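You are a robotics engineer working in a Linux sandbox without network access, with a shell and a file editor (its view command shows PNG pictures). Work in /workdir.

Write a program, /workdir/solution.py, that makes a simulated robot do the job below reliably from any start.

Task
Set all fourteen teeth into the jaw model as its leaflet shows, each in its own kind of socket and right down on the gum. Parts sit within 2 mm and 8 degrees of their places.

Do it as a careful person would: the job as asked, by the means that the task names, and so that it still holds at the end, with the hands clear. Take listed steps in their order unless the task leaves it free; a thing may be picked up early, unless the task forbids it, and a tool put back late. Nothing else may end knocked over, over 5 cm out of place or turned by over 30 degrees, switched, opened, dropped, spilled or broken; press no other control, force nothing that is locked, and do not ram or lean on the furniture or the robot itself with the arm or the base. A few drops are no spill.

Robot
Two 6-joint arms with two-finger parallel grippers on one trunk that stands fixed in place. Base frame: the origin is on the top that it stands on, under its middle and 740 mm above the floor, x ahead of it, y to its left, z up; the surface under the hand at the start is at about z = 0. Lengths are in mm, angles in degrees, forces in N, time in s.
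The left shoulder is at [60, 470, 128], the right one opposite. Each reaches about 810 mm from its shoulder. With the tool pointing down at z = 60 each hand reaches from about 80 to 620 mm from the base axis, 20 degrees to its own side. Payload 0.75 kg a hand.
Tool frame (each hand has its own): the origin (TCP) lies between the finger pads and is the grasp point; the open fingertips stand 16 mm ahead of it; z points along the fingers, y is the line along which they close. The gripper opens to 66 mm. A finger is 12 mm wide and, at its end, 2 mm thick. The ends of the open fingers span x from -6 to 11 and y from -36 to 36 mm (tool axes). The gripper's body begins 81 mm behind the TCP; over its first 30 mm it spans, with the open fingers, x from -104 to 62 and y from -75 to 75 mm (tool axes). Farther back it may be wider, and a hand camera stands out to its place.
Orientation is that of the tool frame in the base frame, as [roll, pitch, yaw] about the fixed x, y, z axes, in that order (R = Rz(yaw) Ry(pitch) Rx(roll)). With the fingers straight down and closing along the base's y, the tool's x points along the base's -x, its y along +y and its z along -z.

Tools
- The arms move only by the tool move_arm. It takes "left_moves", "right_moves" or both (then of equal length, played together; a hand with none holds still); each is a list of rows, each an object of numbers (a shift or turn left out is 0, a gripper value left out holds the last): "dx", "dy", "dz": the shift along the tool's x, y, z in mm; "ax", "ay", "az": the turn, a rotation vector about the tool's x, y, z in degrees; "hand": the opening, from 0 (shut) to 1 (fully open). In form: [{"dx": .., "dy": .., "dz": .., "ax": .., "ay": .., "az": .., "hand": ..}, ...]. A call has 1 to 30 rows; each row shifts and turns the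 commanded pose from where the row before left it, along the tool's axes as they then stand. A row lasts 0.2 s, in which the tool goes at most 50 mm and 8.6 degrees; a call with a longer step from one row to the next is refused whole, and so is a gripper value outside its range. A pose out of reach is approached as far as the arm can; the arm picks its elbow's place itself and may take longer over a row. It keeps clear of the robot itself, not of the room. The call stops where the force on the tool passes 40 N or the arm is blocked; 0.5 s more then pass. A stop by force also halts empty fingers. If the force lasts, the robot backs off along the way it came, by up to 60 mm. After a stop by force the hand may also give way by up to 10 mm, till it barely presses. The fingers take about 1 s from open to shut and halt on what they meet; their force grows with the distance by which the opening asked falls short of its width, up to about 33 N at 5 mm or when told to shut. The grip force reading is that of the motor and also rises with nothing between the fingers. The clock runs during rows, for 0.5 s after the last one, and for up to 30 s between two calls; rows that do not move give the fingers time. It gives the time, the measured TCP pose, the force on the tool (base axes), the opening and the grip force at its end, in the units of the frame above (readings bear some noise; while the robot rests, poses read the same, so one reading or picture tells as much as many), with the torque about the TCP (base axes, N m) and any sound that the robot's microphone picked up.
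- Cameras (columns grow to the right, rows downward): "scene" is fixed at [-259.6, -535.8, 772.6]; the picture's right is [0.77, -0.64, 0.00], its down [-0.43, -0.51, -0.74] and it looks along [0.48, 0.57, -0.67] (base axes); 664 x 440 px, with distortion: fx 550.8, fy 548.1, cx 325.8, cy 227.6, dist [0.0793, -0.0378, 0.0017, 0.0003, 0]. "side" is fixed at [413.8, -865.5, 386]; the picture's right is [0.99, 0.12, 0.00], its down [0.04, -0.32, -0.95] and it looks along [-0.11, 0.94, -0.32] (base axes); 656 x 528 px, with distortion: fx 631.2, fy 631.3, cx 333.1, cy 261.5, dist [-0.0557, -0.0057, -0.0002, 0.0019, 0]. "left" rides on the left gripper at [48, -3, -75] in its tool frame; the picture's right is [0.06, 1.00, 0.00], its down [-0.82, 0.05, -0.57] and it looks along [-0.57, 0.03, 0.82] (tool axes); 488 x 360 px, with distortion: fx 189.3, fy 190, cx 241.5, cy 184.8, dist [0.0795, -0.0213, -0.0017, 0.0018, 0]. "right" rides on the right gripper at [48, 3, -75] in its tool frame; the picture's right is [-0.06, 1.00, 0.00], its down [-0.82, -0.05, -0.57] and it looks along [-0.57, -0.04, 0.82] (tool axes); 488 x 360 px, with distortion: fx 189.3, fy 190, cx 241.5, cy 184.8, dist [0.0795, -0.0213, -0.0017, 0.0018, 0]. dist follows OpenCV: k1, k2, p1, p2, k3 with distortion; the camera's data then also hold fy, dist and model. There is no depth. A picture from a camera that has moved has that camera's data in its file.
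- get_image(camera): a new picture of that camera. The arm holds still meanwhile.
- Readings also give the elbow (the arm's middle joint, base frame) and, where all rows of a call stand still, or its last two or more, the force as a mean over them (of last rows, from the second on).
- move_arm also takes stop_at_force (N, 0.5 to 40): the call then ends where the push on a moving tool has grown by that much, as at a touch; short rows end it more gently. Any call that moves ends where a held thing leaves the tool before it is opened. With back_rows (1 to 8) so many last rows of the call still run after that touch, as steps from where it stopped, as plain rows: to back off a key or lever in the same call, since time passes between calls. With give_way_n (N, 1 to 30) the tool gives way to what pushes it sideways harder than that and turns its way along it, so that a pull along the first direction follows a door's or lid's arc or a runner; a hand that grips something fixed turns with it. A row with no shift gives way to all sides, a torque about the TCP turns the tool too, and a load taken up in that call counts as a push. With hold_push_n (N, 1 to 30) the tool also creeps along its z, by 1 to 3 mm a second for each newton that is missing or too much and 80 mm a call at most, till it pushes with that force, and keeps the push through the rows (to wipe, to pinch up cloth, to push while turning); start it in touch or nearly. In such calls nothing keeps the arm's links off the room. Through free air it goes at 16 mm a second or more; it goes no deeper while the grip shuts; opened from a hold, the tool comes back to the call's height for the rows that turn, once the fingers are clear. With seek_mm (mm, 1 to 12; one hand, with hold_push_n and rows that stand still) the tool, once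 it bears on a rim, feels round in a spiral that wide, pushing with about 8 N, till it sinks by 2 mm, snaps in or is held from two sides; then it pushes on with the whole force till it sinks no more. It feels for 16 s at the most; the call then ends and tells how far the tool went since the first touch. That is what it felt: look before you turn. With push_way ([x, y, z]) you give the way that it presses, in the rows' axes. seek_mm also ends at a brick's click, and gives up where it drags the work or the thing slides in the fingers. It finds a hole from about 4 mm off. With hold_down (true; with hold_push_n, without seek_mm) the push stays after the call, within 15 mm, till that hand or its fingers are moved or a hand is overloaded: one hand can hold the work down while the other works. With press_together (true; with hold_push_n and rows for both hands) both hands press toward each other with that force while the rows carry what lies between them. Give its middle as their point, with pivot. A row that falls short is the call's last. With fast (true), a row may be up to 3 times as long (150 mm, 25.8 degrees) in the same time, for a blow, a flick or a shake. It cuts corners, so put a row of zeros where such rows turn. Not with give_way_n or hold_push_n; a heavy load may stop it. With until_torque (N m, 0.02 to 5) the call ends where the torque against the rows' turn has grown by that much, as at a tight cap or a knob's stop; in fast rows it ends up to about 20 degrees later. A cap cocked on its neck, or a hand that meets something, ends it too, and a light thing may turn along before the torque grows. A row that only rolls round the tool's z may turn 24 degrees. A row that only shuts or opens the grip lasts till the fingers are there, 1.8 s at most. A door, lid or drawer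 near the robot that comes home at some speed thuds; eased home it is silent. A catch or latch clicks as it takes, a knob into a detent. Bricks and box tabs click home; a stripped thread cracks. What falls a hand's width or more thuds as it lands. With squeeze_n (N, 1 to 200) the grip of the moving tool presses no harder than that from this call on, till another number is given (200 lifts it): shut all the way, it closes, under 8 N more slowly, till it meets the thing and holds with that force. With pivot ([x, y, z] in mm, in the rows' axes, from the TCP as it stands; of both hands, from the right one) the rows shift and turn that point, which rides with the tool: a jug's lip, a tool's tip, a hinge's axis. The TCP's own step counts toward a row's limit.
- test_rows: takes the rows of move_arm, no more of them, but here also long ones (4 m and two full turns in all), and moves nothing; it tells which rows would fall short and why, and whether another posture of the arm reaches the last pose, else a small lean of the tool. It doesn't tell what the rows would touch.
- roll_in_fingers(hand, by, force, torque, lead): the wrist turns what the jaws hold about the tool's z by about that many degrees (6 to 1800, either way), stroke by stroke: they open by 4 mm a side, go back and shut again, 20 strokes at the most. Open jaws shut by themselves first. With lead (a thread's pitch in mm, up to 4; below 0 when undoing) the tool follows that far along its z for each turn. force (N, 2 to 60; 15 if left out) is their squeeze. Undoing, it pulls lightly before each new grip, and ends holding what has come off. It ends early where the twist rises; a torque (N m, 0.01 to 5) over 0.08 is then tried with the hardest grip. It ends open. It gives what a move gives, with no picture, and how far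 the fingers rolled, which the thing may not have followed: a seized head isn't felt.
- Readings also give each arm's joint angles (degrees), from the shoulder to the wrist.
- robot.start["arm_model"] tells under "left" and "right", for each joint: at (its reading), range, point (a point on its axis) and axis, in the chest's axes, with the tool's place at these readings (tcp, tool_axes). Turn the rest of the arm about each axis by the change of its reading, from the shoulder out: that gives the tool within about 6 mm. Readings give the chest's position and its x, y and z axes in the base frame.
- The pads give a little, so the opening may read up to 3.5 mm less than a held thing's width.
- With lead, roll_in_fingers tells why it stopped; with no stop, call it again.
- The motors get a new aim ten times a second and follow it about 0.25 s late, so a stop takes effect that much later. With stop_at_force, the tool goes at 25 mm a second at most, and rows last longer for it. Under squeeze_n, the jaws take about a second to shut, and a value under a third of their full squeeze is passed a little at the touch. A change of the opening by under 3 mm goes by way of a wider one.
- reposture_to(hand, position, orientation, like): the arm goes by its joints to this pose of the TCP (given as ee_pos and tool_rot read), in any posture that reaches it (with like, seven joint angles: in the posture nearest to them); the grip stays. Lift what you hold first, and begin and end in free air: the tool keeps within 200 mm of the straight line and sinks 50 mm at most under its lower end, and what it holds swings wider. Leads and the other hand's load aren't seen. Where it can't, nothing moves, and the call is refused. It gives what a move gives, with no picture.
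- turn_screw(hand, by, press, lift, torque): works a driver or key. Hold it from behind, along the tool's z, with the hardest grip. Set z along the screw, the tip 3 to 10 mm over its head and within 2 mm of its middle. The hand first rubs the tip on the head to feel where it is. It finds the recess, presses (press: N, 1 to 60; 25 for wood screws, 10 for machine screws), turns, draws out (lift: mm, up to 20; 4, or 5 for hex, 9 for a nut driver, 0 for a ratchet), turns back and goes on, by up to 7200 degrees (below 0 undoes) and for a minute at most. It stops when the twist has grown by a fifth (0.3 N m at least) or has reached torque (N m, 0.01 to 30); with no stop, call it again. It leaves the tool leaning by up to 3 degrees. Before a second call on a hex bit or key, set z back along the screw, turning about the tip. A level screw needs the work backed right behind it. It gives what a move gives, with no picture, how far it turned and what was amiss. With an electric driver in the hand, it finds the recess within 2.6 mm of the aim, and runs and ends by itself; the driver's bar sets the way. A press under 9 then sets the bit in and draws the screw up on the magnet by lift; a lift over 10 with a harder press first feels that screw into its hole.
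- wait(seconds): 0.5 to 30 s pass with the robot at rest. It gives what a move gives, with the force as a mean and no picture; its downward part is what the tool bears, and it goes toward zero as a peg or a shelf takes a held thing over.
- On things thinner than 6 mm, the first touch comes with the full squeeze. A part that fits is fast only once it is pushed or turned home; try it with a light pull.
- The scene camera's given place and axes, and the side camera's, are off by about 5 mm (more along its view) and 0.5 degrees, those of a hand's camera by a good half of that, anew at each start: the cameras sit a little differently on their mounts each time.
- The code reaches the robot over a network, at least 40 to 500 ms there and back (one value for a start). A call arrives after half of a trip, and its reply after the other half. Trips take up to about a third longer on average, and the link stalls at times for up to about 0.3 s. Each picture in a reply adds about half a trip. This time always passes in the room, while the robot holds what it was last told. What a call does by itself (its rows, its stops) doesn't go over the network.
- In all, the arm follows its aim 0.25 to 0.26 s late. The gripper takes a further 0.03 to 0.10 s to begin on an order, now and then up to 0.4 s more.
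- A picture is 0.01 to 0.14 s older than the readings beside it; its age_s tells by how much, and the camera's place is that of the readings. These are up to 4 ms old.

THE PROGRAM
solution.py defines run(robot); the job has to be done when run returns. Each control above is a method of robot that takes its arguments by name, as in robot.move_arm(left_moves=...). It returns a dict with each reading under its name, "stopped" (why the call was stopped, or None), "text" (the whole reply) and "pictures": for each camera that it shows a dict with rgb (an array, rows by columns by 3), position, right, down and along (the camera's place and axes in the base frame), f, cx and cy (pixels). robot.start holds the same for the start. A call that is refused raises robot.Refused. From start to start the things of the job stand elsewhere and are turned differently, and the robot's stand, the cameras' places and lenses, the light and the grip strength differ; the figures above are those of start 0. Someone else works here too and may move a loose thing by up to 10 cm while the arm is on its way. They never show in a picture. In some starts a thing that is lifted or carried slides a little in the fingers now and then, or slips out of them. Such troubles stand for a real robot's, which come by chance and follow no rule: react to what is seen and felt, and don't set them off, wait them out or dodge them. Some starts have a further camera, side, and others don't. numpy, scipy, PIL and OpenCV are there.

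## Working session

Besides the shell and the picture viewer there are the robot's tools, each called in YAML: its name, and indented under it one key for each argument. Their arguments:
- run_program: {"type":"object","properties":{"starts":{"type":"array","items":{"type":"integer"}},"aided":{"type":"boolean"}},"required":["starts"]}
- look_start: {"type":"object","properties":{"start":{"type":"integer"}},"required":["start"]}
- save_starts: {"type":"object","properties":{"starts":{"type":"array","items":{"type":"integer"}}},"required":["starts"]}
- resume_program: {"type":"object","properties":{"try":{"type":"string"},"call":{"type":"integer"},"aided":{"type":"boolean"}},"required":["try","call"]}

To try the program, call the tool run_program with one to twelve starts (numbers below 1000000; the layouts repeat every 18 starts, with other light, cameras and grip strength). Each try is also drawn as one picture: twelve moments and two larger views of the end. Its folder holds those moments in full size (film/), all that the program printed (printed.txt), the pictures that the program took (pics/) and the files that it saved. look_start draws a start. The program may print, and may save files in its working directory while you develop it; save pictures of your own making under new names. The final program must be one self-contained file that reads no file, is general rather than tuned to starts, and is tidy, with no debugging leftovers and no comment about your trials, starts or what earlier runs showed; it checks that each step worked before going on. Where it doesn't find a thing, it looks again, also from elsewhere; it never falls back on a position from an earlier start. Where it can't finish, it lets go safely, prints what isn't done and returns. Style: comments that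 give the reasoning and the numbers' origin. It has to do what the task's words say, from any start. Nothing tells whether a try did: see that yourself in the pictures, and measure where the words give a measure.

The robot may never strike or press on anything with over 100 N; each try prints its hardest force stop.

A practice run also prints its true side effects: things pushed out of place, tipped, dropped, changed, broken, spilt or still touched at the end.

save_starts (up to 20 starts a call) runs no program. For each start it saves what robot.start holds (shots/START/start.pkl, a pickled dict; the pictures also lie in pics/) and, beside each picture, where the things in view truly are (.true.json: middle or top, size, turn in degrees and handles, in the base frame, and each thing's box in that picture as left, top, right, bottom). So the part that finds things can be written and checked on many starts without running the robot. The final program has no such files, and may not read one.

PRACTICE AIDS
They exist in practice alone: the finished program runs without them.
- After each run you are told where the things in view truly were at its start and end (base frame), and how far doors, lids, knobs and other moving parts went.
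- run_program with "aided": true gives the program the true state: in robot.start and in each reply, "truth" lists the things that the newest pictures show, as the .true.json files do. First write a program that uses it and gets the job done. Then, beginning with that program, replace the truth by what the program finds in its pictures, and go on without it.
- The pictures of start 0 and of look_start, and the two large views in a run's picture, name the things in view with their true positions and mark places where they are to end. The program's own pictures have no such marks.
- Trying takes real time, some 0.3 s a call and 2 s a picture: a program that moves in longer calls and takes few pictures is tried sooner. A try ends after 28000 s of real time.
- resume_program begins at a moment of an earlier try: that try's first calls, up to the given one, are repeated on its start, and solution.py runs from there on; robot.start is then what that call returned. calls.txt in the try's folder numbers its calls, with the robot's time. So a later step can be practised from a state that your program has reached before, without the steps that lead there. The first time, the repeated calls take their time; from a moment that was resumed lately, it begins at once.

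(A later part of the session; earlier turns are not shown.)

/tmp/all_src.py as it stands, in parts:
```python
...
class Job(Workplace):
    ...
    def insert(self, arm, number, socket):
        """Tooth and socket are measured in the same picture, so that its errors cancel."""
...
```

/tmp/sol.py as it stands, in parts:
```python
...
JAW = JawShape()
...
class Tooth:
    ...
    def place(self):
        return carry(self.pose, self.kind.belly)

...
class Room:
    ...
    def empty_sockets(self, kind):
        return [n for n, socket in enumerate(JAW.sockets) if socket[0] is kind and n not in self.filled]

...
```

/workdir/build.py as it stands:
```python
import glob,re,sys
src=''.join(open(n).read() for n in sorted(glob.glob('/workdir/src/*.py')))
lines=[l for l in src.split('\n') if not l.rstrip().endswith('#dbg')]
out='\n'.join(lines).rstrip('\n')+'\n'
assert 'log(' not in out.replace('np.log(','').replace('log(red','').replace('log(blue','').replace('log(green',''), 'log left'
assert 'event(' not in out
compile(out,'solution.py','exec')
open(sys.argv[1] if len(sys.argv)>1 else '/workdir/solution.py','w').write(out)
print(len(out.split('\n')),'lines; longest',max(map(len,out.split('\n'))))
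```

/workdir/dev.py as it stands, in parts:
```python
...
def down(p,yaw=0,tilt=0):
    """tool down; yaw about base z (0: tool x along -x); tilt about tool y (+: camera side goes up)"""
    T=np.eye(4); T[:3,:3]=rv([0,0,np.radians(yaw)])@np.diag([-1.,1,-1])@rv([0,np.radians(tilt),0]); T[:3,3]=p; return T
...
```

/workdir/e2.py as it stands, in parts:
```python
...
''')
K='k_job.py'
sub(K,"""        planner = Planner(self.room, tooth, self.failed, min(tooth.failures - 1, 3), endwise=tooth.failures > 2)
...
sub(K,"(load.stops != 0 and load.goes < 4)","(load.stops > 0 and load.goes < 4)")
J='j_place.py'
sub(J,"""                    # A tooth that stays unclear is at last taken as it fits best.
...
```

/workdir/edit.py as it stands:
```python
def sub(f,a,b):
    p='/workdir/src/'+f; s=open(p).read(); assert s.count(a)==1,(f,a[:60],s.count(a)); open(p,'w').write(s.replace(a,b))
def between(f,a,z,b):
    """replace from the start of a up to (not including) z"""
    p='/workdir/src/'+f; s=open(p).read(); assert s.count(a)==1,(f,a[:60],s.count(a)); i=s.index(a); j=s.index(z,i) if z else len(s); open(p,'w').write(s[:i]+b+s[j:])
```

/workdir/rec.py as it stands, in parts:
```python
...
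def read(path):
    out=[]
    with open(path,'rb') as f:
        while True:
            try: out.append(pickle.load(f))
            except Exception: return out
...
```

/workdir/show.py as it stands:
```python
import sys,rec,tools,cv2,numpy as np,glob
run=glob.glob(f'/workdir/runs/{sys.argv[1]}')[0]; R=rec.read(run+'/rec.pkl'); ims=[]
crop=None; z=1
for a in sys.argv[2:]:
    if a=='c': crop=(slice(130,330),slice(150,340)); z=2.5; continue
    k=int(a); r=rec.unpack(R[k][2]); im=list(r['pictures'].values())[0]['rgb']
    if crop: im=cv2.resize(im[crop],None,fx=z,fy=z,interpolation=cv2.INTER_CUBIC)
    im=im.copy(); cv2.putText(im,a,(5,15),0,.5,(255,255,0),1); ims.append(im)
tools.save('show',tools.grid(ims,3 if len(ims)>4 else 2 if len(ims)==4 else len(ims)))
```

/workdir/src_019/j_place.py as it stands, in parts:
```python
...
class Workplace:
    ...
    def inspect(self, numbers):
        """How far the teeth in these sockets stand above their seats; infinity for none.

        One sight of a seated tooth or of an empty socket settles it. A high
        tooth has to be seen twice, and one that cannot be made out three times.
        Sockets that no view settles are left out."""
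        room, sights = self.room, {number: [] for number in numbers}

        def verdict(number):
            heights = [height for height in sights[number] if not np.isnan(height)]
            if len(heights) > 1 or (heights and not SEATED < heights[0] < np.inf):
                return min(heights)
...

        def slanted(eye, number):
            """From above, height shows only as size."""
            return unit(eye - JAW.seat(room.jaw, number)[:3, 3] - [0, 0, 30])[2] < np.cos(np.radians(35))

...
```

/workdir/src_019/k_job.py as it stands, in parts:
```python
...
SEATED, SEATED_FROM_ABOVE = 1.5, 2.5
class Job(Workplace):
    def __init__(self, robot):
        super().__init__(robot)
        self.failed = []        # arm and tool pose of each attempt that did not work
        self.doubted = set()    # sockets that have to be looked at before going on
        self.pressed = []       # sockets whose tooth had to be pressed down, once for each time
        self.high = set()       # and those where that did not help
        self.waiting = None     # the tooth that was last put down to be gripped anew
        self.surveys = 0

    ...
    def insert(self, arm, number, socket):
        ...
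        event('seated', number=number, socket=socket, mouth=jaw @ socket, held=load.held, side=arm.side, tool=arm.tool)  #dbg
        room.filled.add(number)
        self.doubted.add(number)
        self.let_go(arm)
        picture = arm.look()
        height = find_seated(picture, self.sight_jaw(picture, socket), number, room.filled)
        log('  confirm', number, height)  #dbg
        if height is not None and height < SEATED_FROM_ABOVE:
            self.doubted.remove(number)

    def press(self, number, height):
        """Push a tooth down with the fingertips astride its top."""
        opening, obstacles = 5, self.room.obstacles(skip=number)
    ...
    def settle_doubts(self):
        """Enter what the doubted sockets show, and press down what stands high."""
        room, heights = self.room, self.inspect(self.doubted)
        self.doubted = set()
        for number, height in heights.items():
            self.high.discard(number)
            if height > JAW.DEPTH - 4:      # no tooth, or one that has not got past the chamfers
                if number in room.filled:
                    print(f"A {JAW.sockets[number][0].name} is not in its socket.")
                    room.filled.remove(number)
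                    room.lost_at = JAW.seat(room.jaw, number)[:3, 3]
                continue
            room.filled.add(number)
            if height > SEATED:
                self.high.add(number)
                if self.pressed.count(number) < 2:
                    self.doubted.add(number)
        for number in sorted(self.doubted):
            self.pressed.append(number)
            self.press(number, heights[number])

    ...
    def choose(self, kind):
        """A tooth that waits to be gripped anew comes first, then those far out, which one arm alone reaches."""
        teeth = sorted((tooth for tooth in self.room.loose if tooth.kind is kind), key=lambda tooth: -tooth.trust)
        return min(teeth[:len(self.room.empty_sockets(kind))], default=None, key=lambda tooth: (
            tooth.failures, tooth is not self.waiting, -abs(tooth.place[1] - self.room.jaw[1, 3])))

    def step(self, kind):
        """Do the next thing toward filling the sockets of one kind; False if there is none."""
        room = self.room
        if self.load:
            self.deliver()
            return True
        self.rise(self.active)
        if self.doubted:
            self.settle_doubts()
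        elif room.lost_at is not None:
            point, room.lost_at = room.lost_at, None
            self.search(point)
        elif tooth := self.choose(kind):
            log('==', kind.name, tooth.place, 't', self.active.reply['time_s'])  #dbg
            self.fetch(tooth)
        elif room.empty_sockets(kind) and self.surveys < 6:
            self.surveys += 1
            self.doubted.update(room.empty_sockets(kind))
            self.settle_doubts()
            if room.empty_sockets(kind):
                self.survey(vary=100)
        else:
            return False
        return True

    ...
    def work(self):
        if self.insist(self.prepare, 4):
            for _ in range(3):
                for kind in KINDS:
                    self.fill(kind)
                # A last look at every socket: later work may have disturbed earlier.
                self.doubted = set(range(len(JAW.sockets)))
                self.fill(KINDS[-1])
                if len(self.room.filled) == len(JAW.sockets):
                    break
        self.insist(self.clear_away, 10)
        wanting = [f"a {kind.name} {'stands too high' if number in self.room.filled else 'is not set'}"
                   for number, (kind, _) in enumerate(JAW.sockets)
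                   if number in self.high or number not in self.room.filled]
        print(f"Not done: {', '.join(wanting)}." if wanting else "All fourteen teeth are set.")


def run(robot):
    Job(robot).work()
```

```bash
cd /workdir; grep -n "DROP\|PRINT\|confirm\|inspect\|press\|deliver\|home" runs/021_start100/log.txt | cut -c1-260 | sed -n 14,80p; python - <<'EOF'
import sys; sys.path.insert(0,'/workdir')
import rec,numpy as np
R=rec.read(f'/workdir/runs/021_start100/rec.pkl'); last=None
for kk in range(110,len(R)):
    r=R[kk][2]
    if isinstance(r,dict) and r.get('truth'):
        T=r['truth']; T=T['things'] if isinstance(T,dict) else T
        x=[(t['centre'],t['yaw'],t['tilt']) for t in T if t['name']=='premolar tooth' and np.hypot(t['centre'][0]-269,t['centre'][1]+39)<18]
        if x and x!=last: print(kk,x); last=x
EOF
```

```text
126:[205]  deliver 0 0.0 6 [ 53.83 -29.99  37.  ]
127:[206] DROP premolar [264.69 -35.38 123.16]
128:[209] PRINT Trying again: the premolar has slipped out of the fingers.
130:[212]  inspect left 9 {8: [inf], 9: [inf], 6: [], 7: [inf]}
132:[214]  inspect left 6 {8: [inf], 9: [inf], 6: [nan], 7: [inf]}
134:[216]  inspect left 6 {8: [inf], 9: [inf], 6: [nan, nan], 7: [inf]}
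136:[220]  inspect right 6 {8: [inf], 9: [inf], 6: [nan, nan, -0.4], 7: [inf]}
148:[235]  deliver 0 0.5 7 [-53.83 -29.99  37.  ]
155:[243]   home [ -0.78   0.06 -17.61  -0.45  -0.26   0.12] [-0.3  0.1 10.4]
157:[247]   confirm 7 -1.2944471309912196
164:[258]  deliver 0 0.7 8 [ 63.68 -10.51  37.  ]
171:[267]   home [  0.89   0.61 -17.22   0.04  -0.25  -0.15] [ 1.6  1.6 11.1]
173:[271]   confirm 8 -0.2832963293799935
180:[284]  deliver 0 2.7 9 [-63.68 -10.51  37.  ]
181:[285] DROP premolar [359.66 103.82 117.8 ]
182:[288] PRINT Trying again: the premolar has slipped out of the fingers.
184:[291]  inspect left 9 {9: [inf]}
197:[307]  deliver -1 1.9 None [132.17  47.2    5.91]
208:[327]  deliver 2 11.9 None [192.17 -62.2    5.91]
209:[328] DROP premolar [172.45 -72.25 106.56]
210:[331] PRINT Trying again: the premolar has slipped out of the fingers.
226:[349]  deliver 2 10.1 None [182.8  -97.17   5.91]
237:[370]  deliver 1 5.2 None [170. -75.   0.]
244:[383] PRINT Trying again: the premolar at [252. -44.  42.] is gone.
258:[399]  deliver 0 1.5 9 [-63.68 -10.51  37.  ]
259:[400] DROP premolar [294.7   80.02 112.65]
260:[403] PRINT Trying again: the premolar has slipped out of the fingers.
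262:[406]  inspect left 9 {9: [inf]}
275:[423]  deliver -1 1.2 None [114.39  45.     5.91]
286:[445]  deliver 2 10.9 None [192.17 -62.2    5.91]
297:[466]  deliver 1 5.4 None [170. -75.   0.]
306:[485]  deliver 0 0.5 9 [-63.68 -10.51  37.  ]
313:[493]   home [  0.98   0.22 -18.72   0.29   0.35  -0.42] [ 0.1 -0.3  6.7]
315:[497]   confirm 9 -2.410556806295471
322:[508]  deliver 0 0.5 4 [ 40.72 -46.86  37.  ]
329:[515]   home [  1.05   0.92 -17.63  -0.24  -0.16  -0.36] [ 0.6  0.9 10.3]
331:[519]   confirm 4 0.07206231346307845
338:[531]  deliver 0 2.9 5 [-40.72 -46.86  37.  ]
345:[538]   home [ -0.83   0.42 -16.89  -0.86   0.22  -0.05] [-3.2  3.6  5.9]
347:[542]   confirm 5 -1.8038796433777051
354:[553]  deliver 0 0.8 1 [ -8.84 -65.02  37.  ]
361:[561]   home [  1.87  -0.54 -18.21  -0.3    0.11  -0.21] [2.2 6.8 9.4]
363:[565]   confirm 1 -0.11719596914335284
371:[579]  deliver 0 2.5 2 [ 25.46 -58.81  37.  ]
378:[587]   home [  2.18   0.71 -18.04  -0.26  -0.1   -0.24] [0.2 0.  8.4]
380:[591]   confirm 2 0.7732231273602217
388:[605]  deliver 0 1.4 3 [-25.46 -58.81  37.  ]
395:[612]   home [ -1.46   0.23 -18.54  -0.31  -0.22   0.19] [ 1.4 -1.3  9. ]
397:[616]   confirm 3 -0.1181436417089543
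406:[632]  deliver 1 9.7 None [125.   0.   0.]
415:[651]  deliver 0 3.4 0 [  8.84 -65.02  37.  ]
423:[660]   home [ -2.23  -0.63 -16.2    0.51  -0.22   0.12] [-1.8  3.6 11.4]
425:[664]   confirm 0 0.7317251555293218
427:[667]  inspect left 13 {0: [], 1: [], 2: [], 3: [], 4: [], 5: [], 6: [], 7: [], 8: [], 9: [], 10: [], 11: [0.1], 12: [], 13: [0.3]}
429:[669]  inspect left 12 {0: [-1.1], 1: [0.4], 2: [], 3: [0.4], 4: [], 5: [0.3], 6: [], 7: [0.5], 8: [], 9: [0.2], 10: [], 11: [0.1], 12: [0.0], 13: [0.3]}
431:[671]  inspect left 10 {0: [-1.1], 1: [0.4], 2: [], 3: [0.4], 4: [], 5: [0.3], 6: [nan], 7: [0.5], 8: [0.1], 9: [0.2], 10: [0.1], 11: [0.1], 12: [0.0], 13: [0.3]}
433:[673]  inspect left 6 {0: [-1.1], 1: [0.4], 2: [nan], 3: [0.4], 4: [-0.9], 5: [0.3], 6: [nan], 7: [0.5], 8: [0.1], 9: [0.2], 10: [0.1], 11: [0.1], 12: [0.0], 13: [0.3]}
435:[675]  inspect left 6 {0: [-1.1], 1: [0.4], 2: [nan], 3: [0.4], 4: [-0.9], 5: [0.3], 6: [nan, -2.5], 7: [0.5], 8: [0.1], 9: [0.2], 10: [0.1], 11: [0.1], 12: [0.0], 13: [0.3]}
437:[677]  inspect left 2 {0: [-1.1], 1: [0.4], 2: [nan], 3: [0.4], 4: [-0.9], 5: [0.3], 6: [nan, -2.5], 7: [0.5], 8: [0.1], 9: [0.2], 10: [0.1], 11: [0.1], 12: [0.0], 13: [0.3]}
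439:[679]  inspect left 2 {0: [-1.1], 1: [0.4], 2: [nan], 3: [0.4], 4: [-0.9], 5: [0.3], 6: [nan, -2.5], 7: [0.5], 8: [0.1], 9: [0.2], 10: [0.1], 11: [0.1], 12: [0.0], 13: [0.3]}
441:[682]  inspect right 2 {0: [-1.1], 1: [0.4], 2: [nan, 0.7], 3: [0.4], 4: [-0.9], 5: [0.3], 6: [nan, -2.5], 7: [0.5], 8: [0.1], 9: [0.2], 10: [0.1], 11: [0.1], 12: [0.0], 13: [0.3]}
442:[683] PRINT All fourteen teeth are set.
206 [([269.0, -34.0, 106.0], -37.0, 1)]
207 [([269.0, -39.0, 46.0], -26.0, 84)]
540 [([269.0, -39.0, 46.0], -27.0, 84)]
```

```bash
cd /workdir; python show.py 021_start100 212 214 216 220 673 675; grep -h "inspect" runs/016_*/log.txt runs/015_*/log.txt runs/021_start{206,23,27,31,212}/log.txt | grep nan | wc -l; for f in runs/016_*/log.txt runs/015_*/log.txt runs/021_start{206,23,27,31,212}/log.txt; do grep inspect $f | tail -1 | grep -o "[0-9]*: \[[^]]*nan[^]]*\]" | tr '\n' ' '; done; grep -B3 -A3 "seek jaw" runs/021_start{23,212}/log.txt | grep -v "mount\|right (\|left (" | cut -c1-200
```

```text
37
10: [nan, -0.5] 0: [nan, 0.3] 2: [nan, -0.0] 2: [nan, 0.7] 13: [nan, -0.3] runs/021_start23/log.txt:[8]  seek jaw [300.   0.  45.] True (0.97, 391, array([ 10.47,  14.13,   0.66,   1.78,  -1.22, -90.1 ]))
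--
runs/021_start23/log.txt-[134]  jaw 0.77 90 [ 0.69 -0.55  0.21  0.03 -0.12  0.33] [0.17 0.11 0.5 ]
runs/021_start23/log.txt-[136]  inhand 0.86 [-0.37 -0.19  0.75 -0.28  0.94 -1.04]
runs/021_start23/log.txt-[136]  jaw 0.62 74 [-0.08 -0.39  0.31  0.08  0.14  0.16] [0.14 0.11 0.39]
runs/021_start23/log.txt:[139]  seek jaw [304.3    6.46  45.  ] True (0.9, 133, array([ 0.67, -0.27, -0.85, -0.29, -0.15, -0.03]))
runs/021_start23/log.txt-[139] PRINT Trying again: the jaw is not where it was.
runs/021_start23/log.txt-[139]  deliver 0 0.1 13 [-75.85  46.69  37.  ]
runs/021_start23/log.txt-[141]  inhand 0.89 [-0.17  0.17 -0.03  0.35  0.42  0.32]
--
runs/021_start212/log.txt:[8]  seek jaw [300.   0.  45.] True (0.99, 103, array([-131.35,   67.36,    3.23,    0.36,    1.58,  -80.17]))
--
runs/021_start212/log.txt-[416] DROP canine [121.21  94.74 119.  ]
runs/021_start212/log.txt-[419] PRINT Trying again: the canine has slipped out of the fingers.
runs/021_start212/log.txt-[422]  jaw 0.57 107 [ 3.81  0.6   0.48  0.23 -0.28  0.79] [0.83 1.16 0.92]
runs/021_start212/log.txt:[424]  seek jaw [172.12  59.5   45.  ] True (0.86, 171, array([-0.57, -0.67,  0.71, -0.25,  0.39, -0.24]))
runs/021_start212/log.txt-[424] PRINT Trying again: the jaw is not where it was.
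runs/021_start212/log.txt-[426]  jaw 0.7 130 [ 2.49  0.34  0.94 -0.05 -0.23  0.25] [0.57 0.77 0.94]
runs/021_start212/log.txt-[426]  inspect left 5 {5: [nan]}
```

View /workdir/v/show.png

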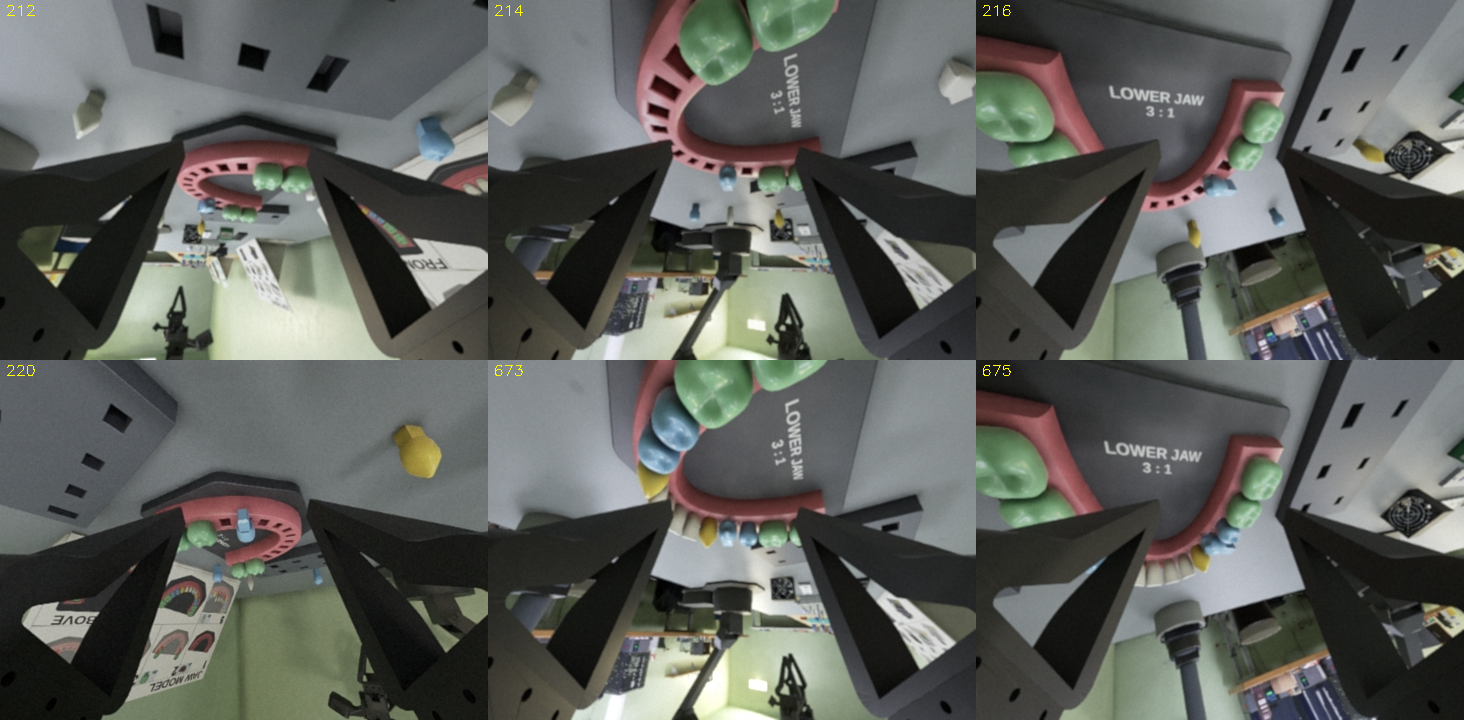

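```bash
cd /workdir; cat > e3.py <<'EOF'
from edit import *
J='j_place.py'
between(J,"        One sight of a seated tooth or of an empty socket settles it.","        def slanted(eye, number):",'''        One sight settles that a socket is empty, or that a tooth which was pushed
        in is down. All else takes a lead of two sights: end-on, a tooth that lies
        across the gum looks like a seated one. Sockets left open are left out."""
        room, sights = self.room, {number: [] for number in numbers}

        def verdict(number):
            heights = [height for height in sights[number] if np.isfinite(height)]
            lead, set_in = 2 * len(heights) - len(sights[number]), number in room.filled
            if np.inf in sights[number] or lead <= -2 - set_in:
                return np.inf
            return min(heights) if lead >= 2 or (lead == 1 and set_in and min(heights) <= SEATED) else None

''')
K='k_job.py'
sub(K,"        self.high = set()       # and those where that did not help\n","        self.down = set()       # sockets whose tooth was last seen to be right down\n")
sub(K,"""        self.doubted = set()
        for number, height in heights.items():
            self.high.discard(number)
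""","""        self.down, self.doubted = self.down - self.doubted, set()
        for number, height in heights.items():
""")
sub(K,"""            if height > SEATED:
                self.high.add(number)
                if self.pressed.count(number) < 2:
                    self.doubted.add(number)
""","""            if height <= SEATED:
                self.down.add(number)
            elif self.pressed.count(number) < 2:
                self.doubted.add(number)
""")
sub(K,"""            self.doubted.remove(number)

""","""            self.doubted.remove(number)
            self.down.add(number)

""")
between(K,"        wanting = [f\"a {kind.name}","\n\ndef run(robot):",'''        for number, (kind, _) in enumerate(JAW.sockets):
            if number not in self.down:
                state = "is not seen to be right down" if number in self.room.filled else "is not set"
                print(f"Not done: the {kind.name} for socket {number + 1} {state}.")
        print(f"{len(self.down)} of {len(JAW.sockets)} teeth are set.")
''')
between(K,'        """A tooth that waits to be gripped anew comes first',"\n    def step(self, kind):",'''        """First a tooth that waits to be gripped anew or lies on the gum, then those far out."""
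        teeth = sorted((tooth for tooth in self.room.loose if tooth.kind is kind), key=lambda tooth: -tooth.trust)
        return min(teeth[:len(self.room.empty_sockets(kind))], default=None, key=lambda tooth: (
            tooth.failures, tooth is not self.waiting, tooth.bottom < JAW.TOP - 10,
            -abs(tooth.place[1] - self.room.jaw[1, 3])))
''')
sub(K,"if len(self.room.filled) == len(JAW.sockets):","if len(self.down) == len(JAW.sockets):")
EOF
PYTHONPATH=/workdir python e3.py; python build.py /tmp/sol.py; cat > judge.py <<'EOF'
EOF
rm judge.py; grep -c "" runs/021_start100/log.txt; ls runs/021_start100; cp -r src src_022; cp dev_solution.py solution.py
```

```text
2027 lines; longest 120
442
calls.txt
events.pkl
film
film.png
log.txt
pics
printed.txt
rec.pkl
solution.py
src.txt
```

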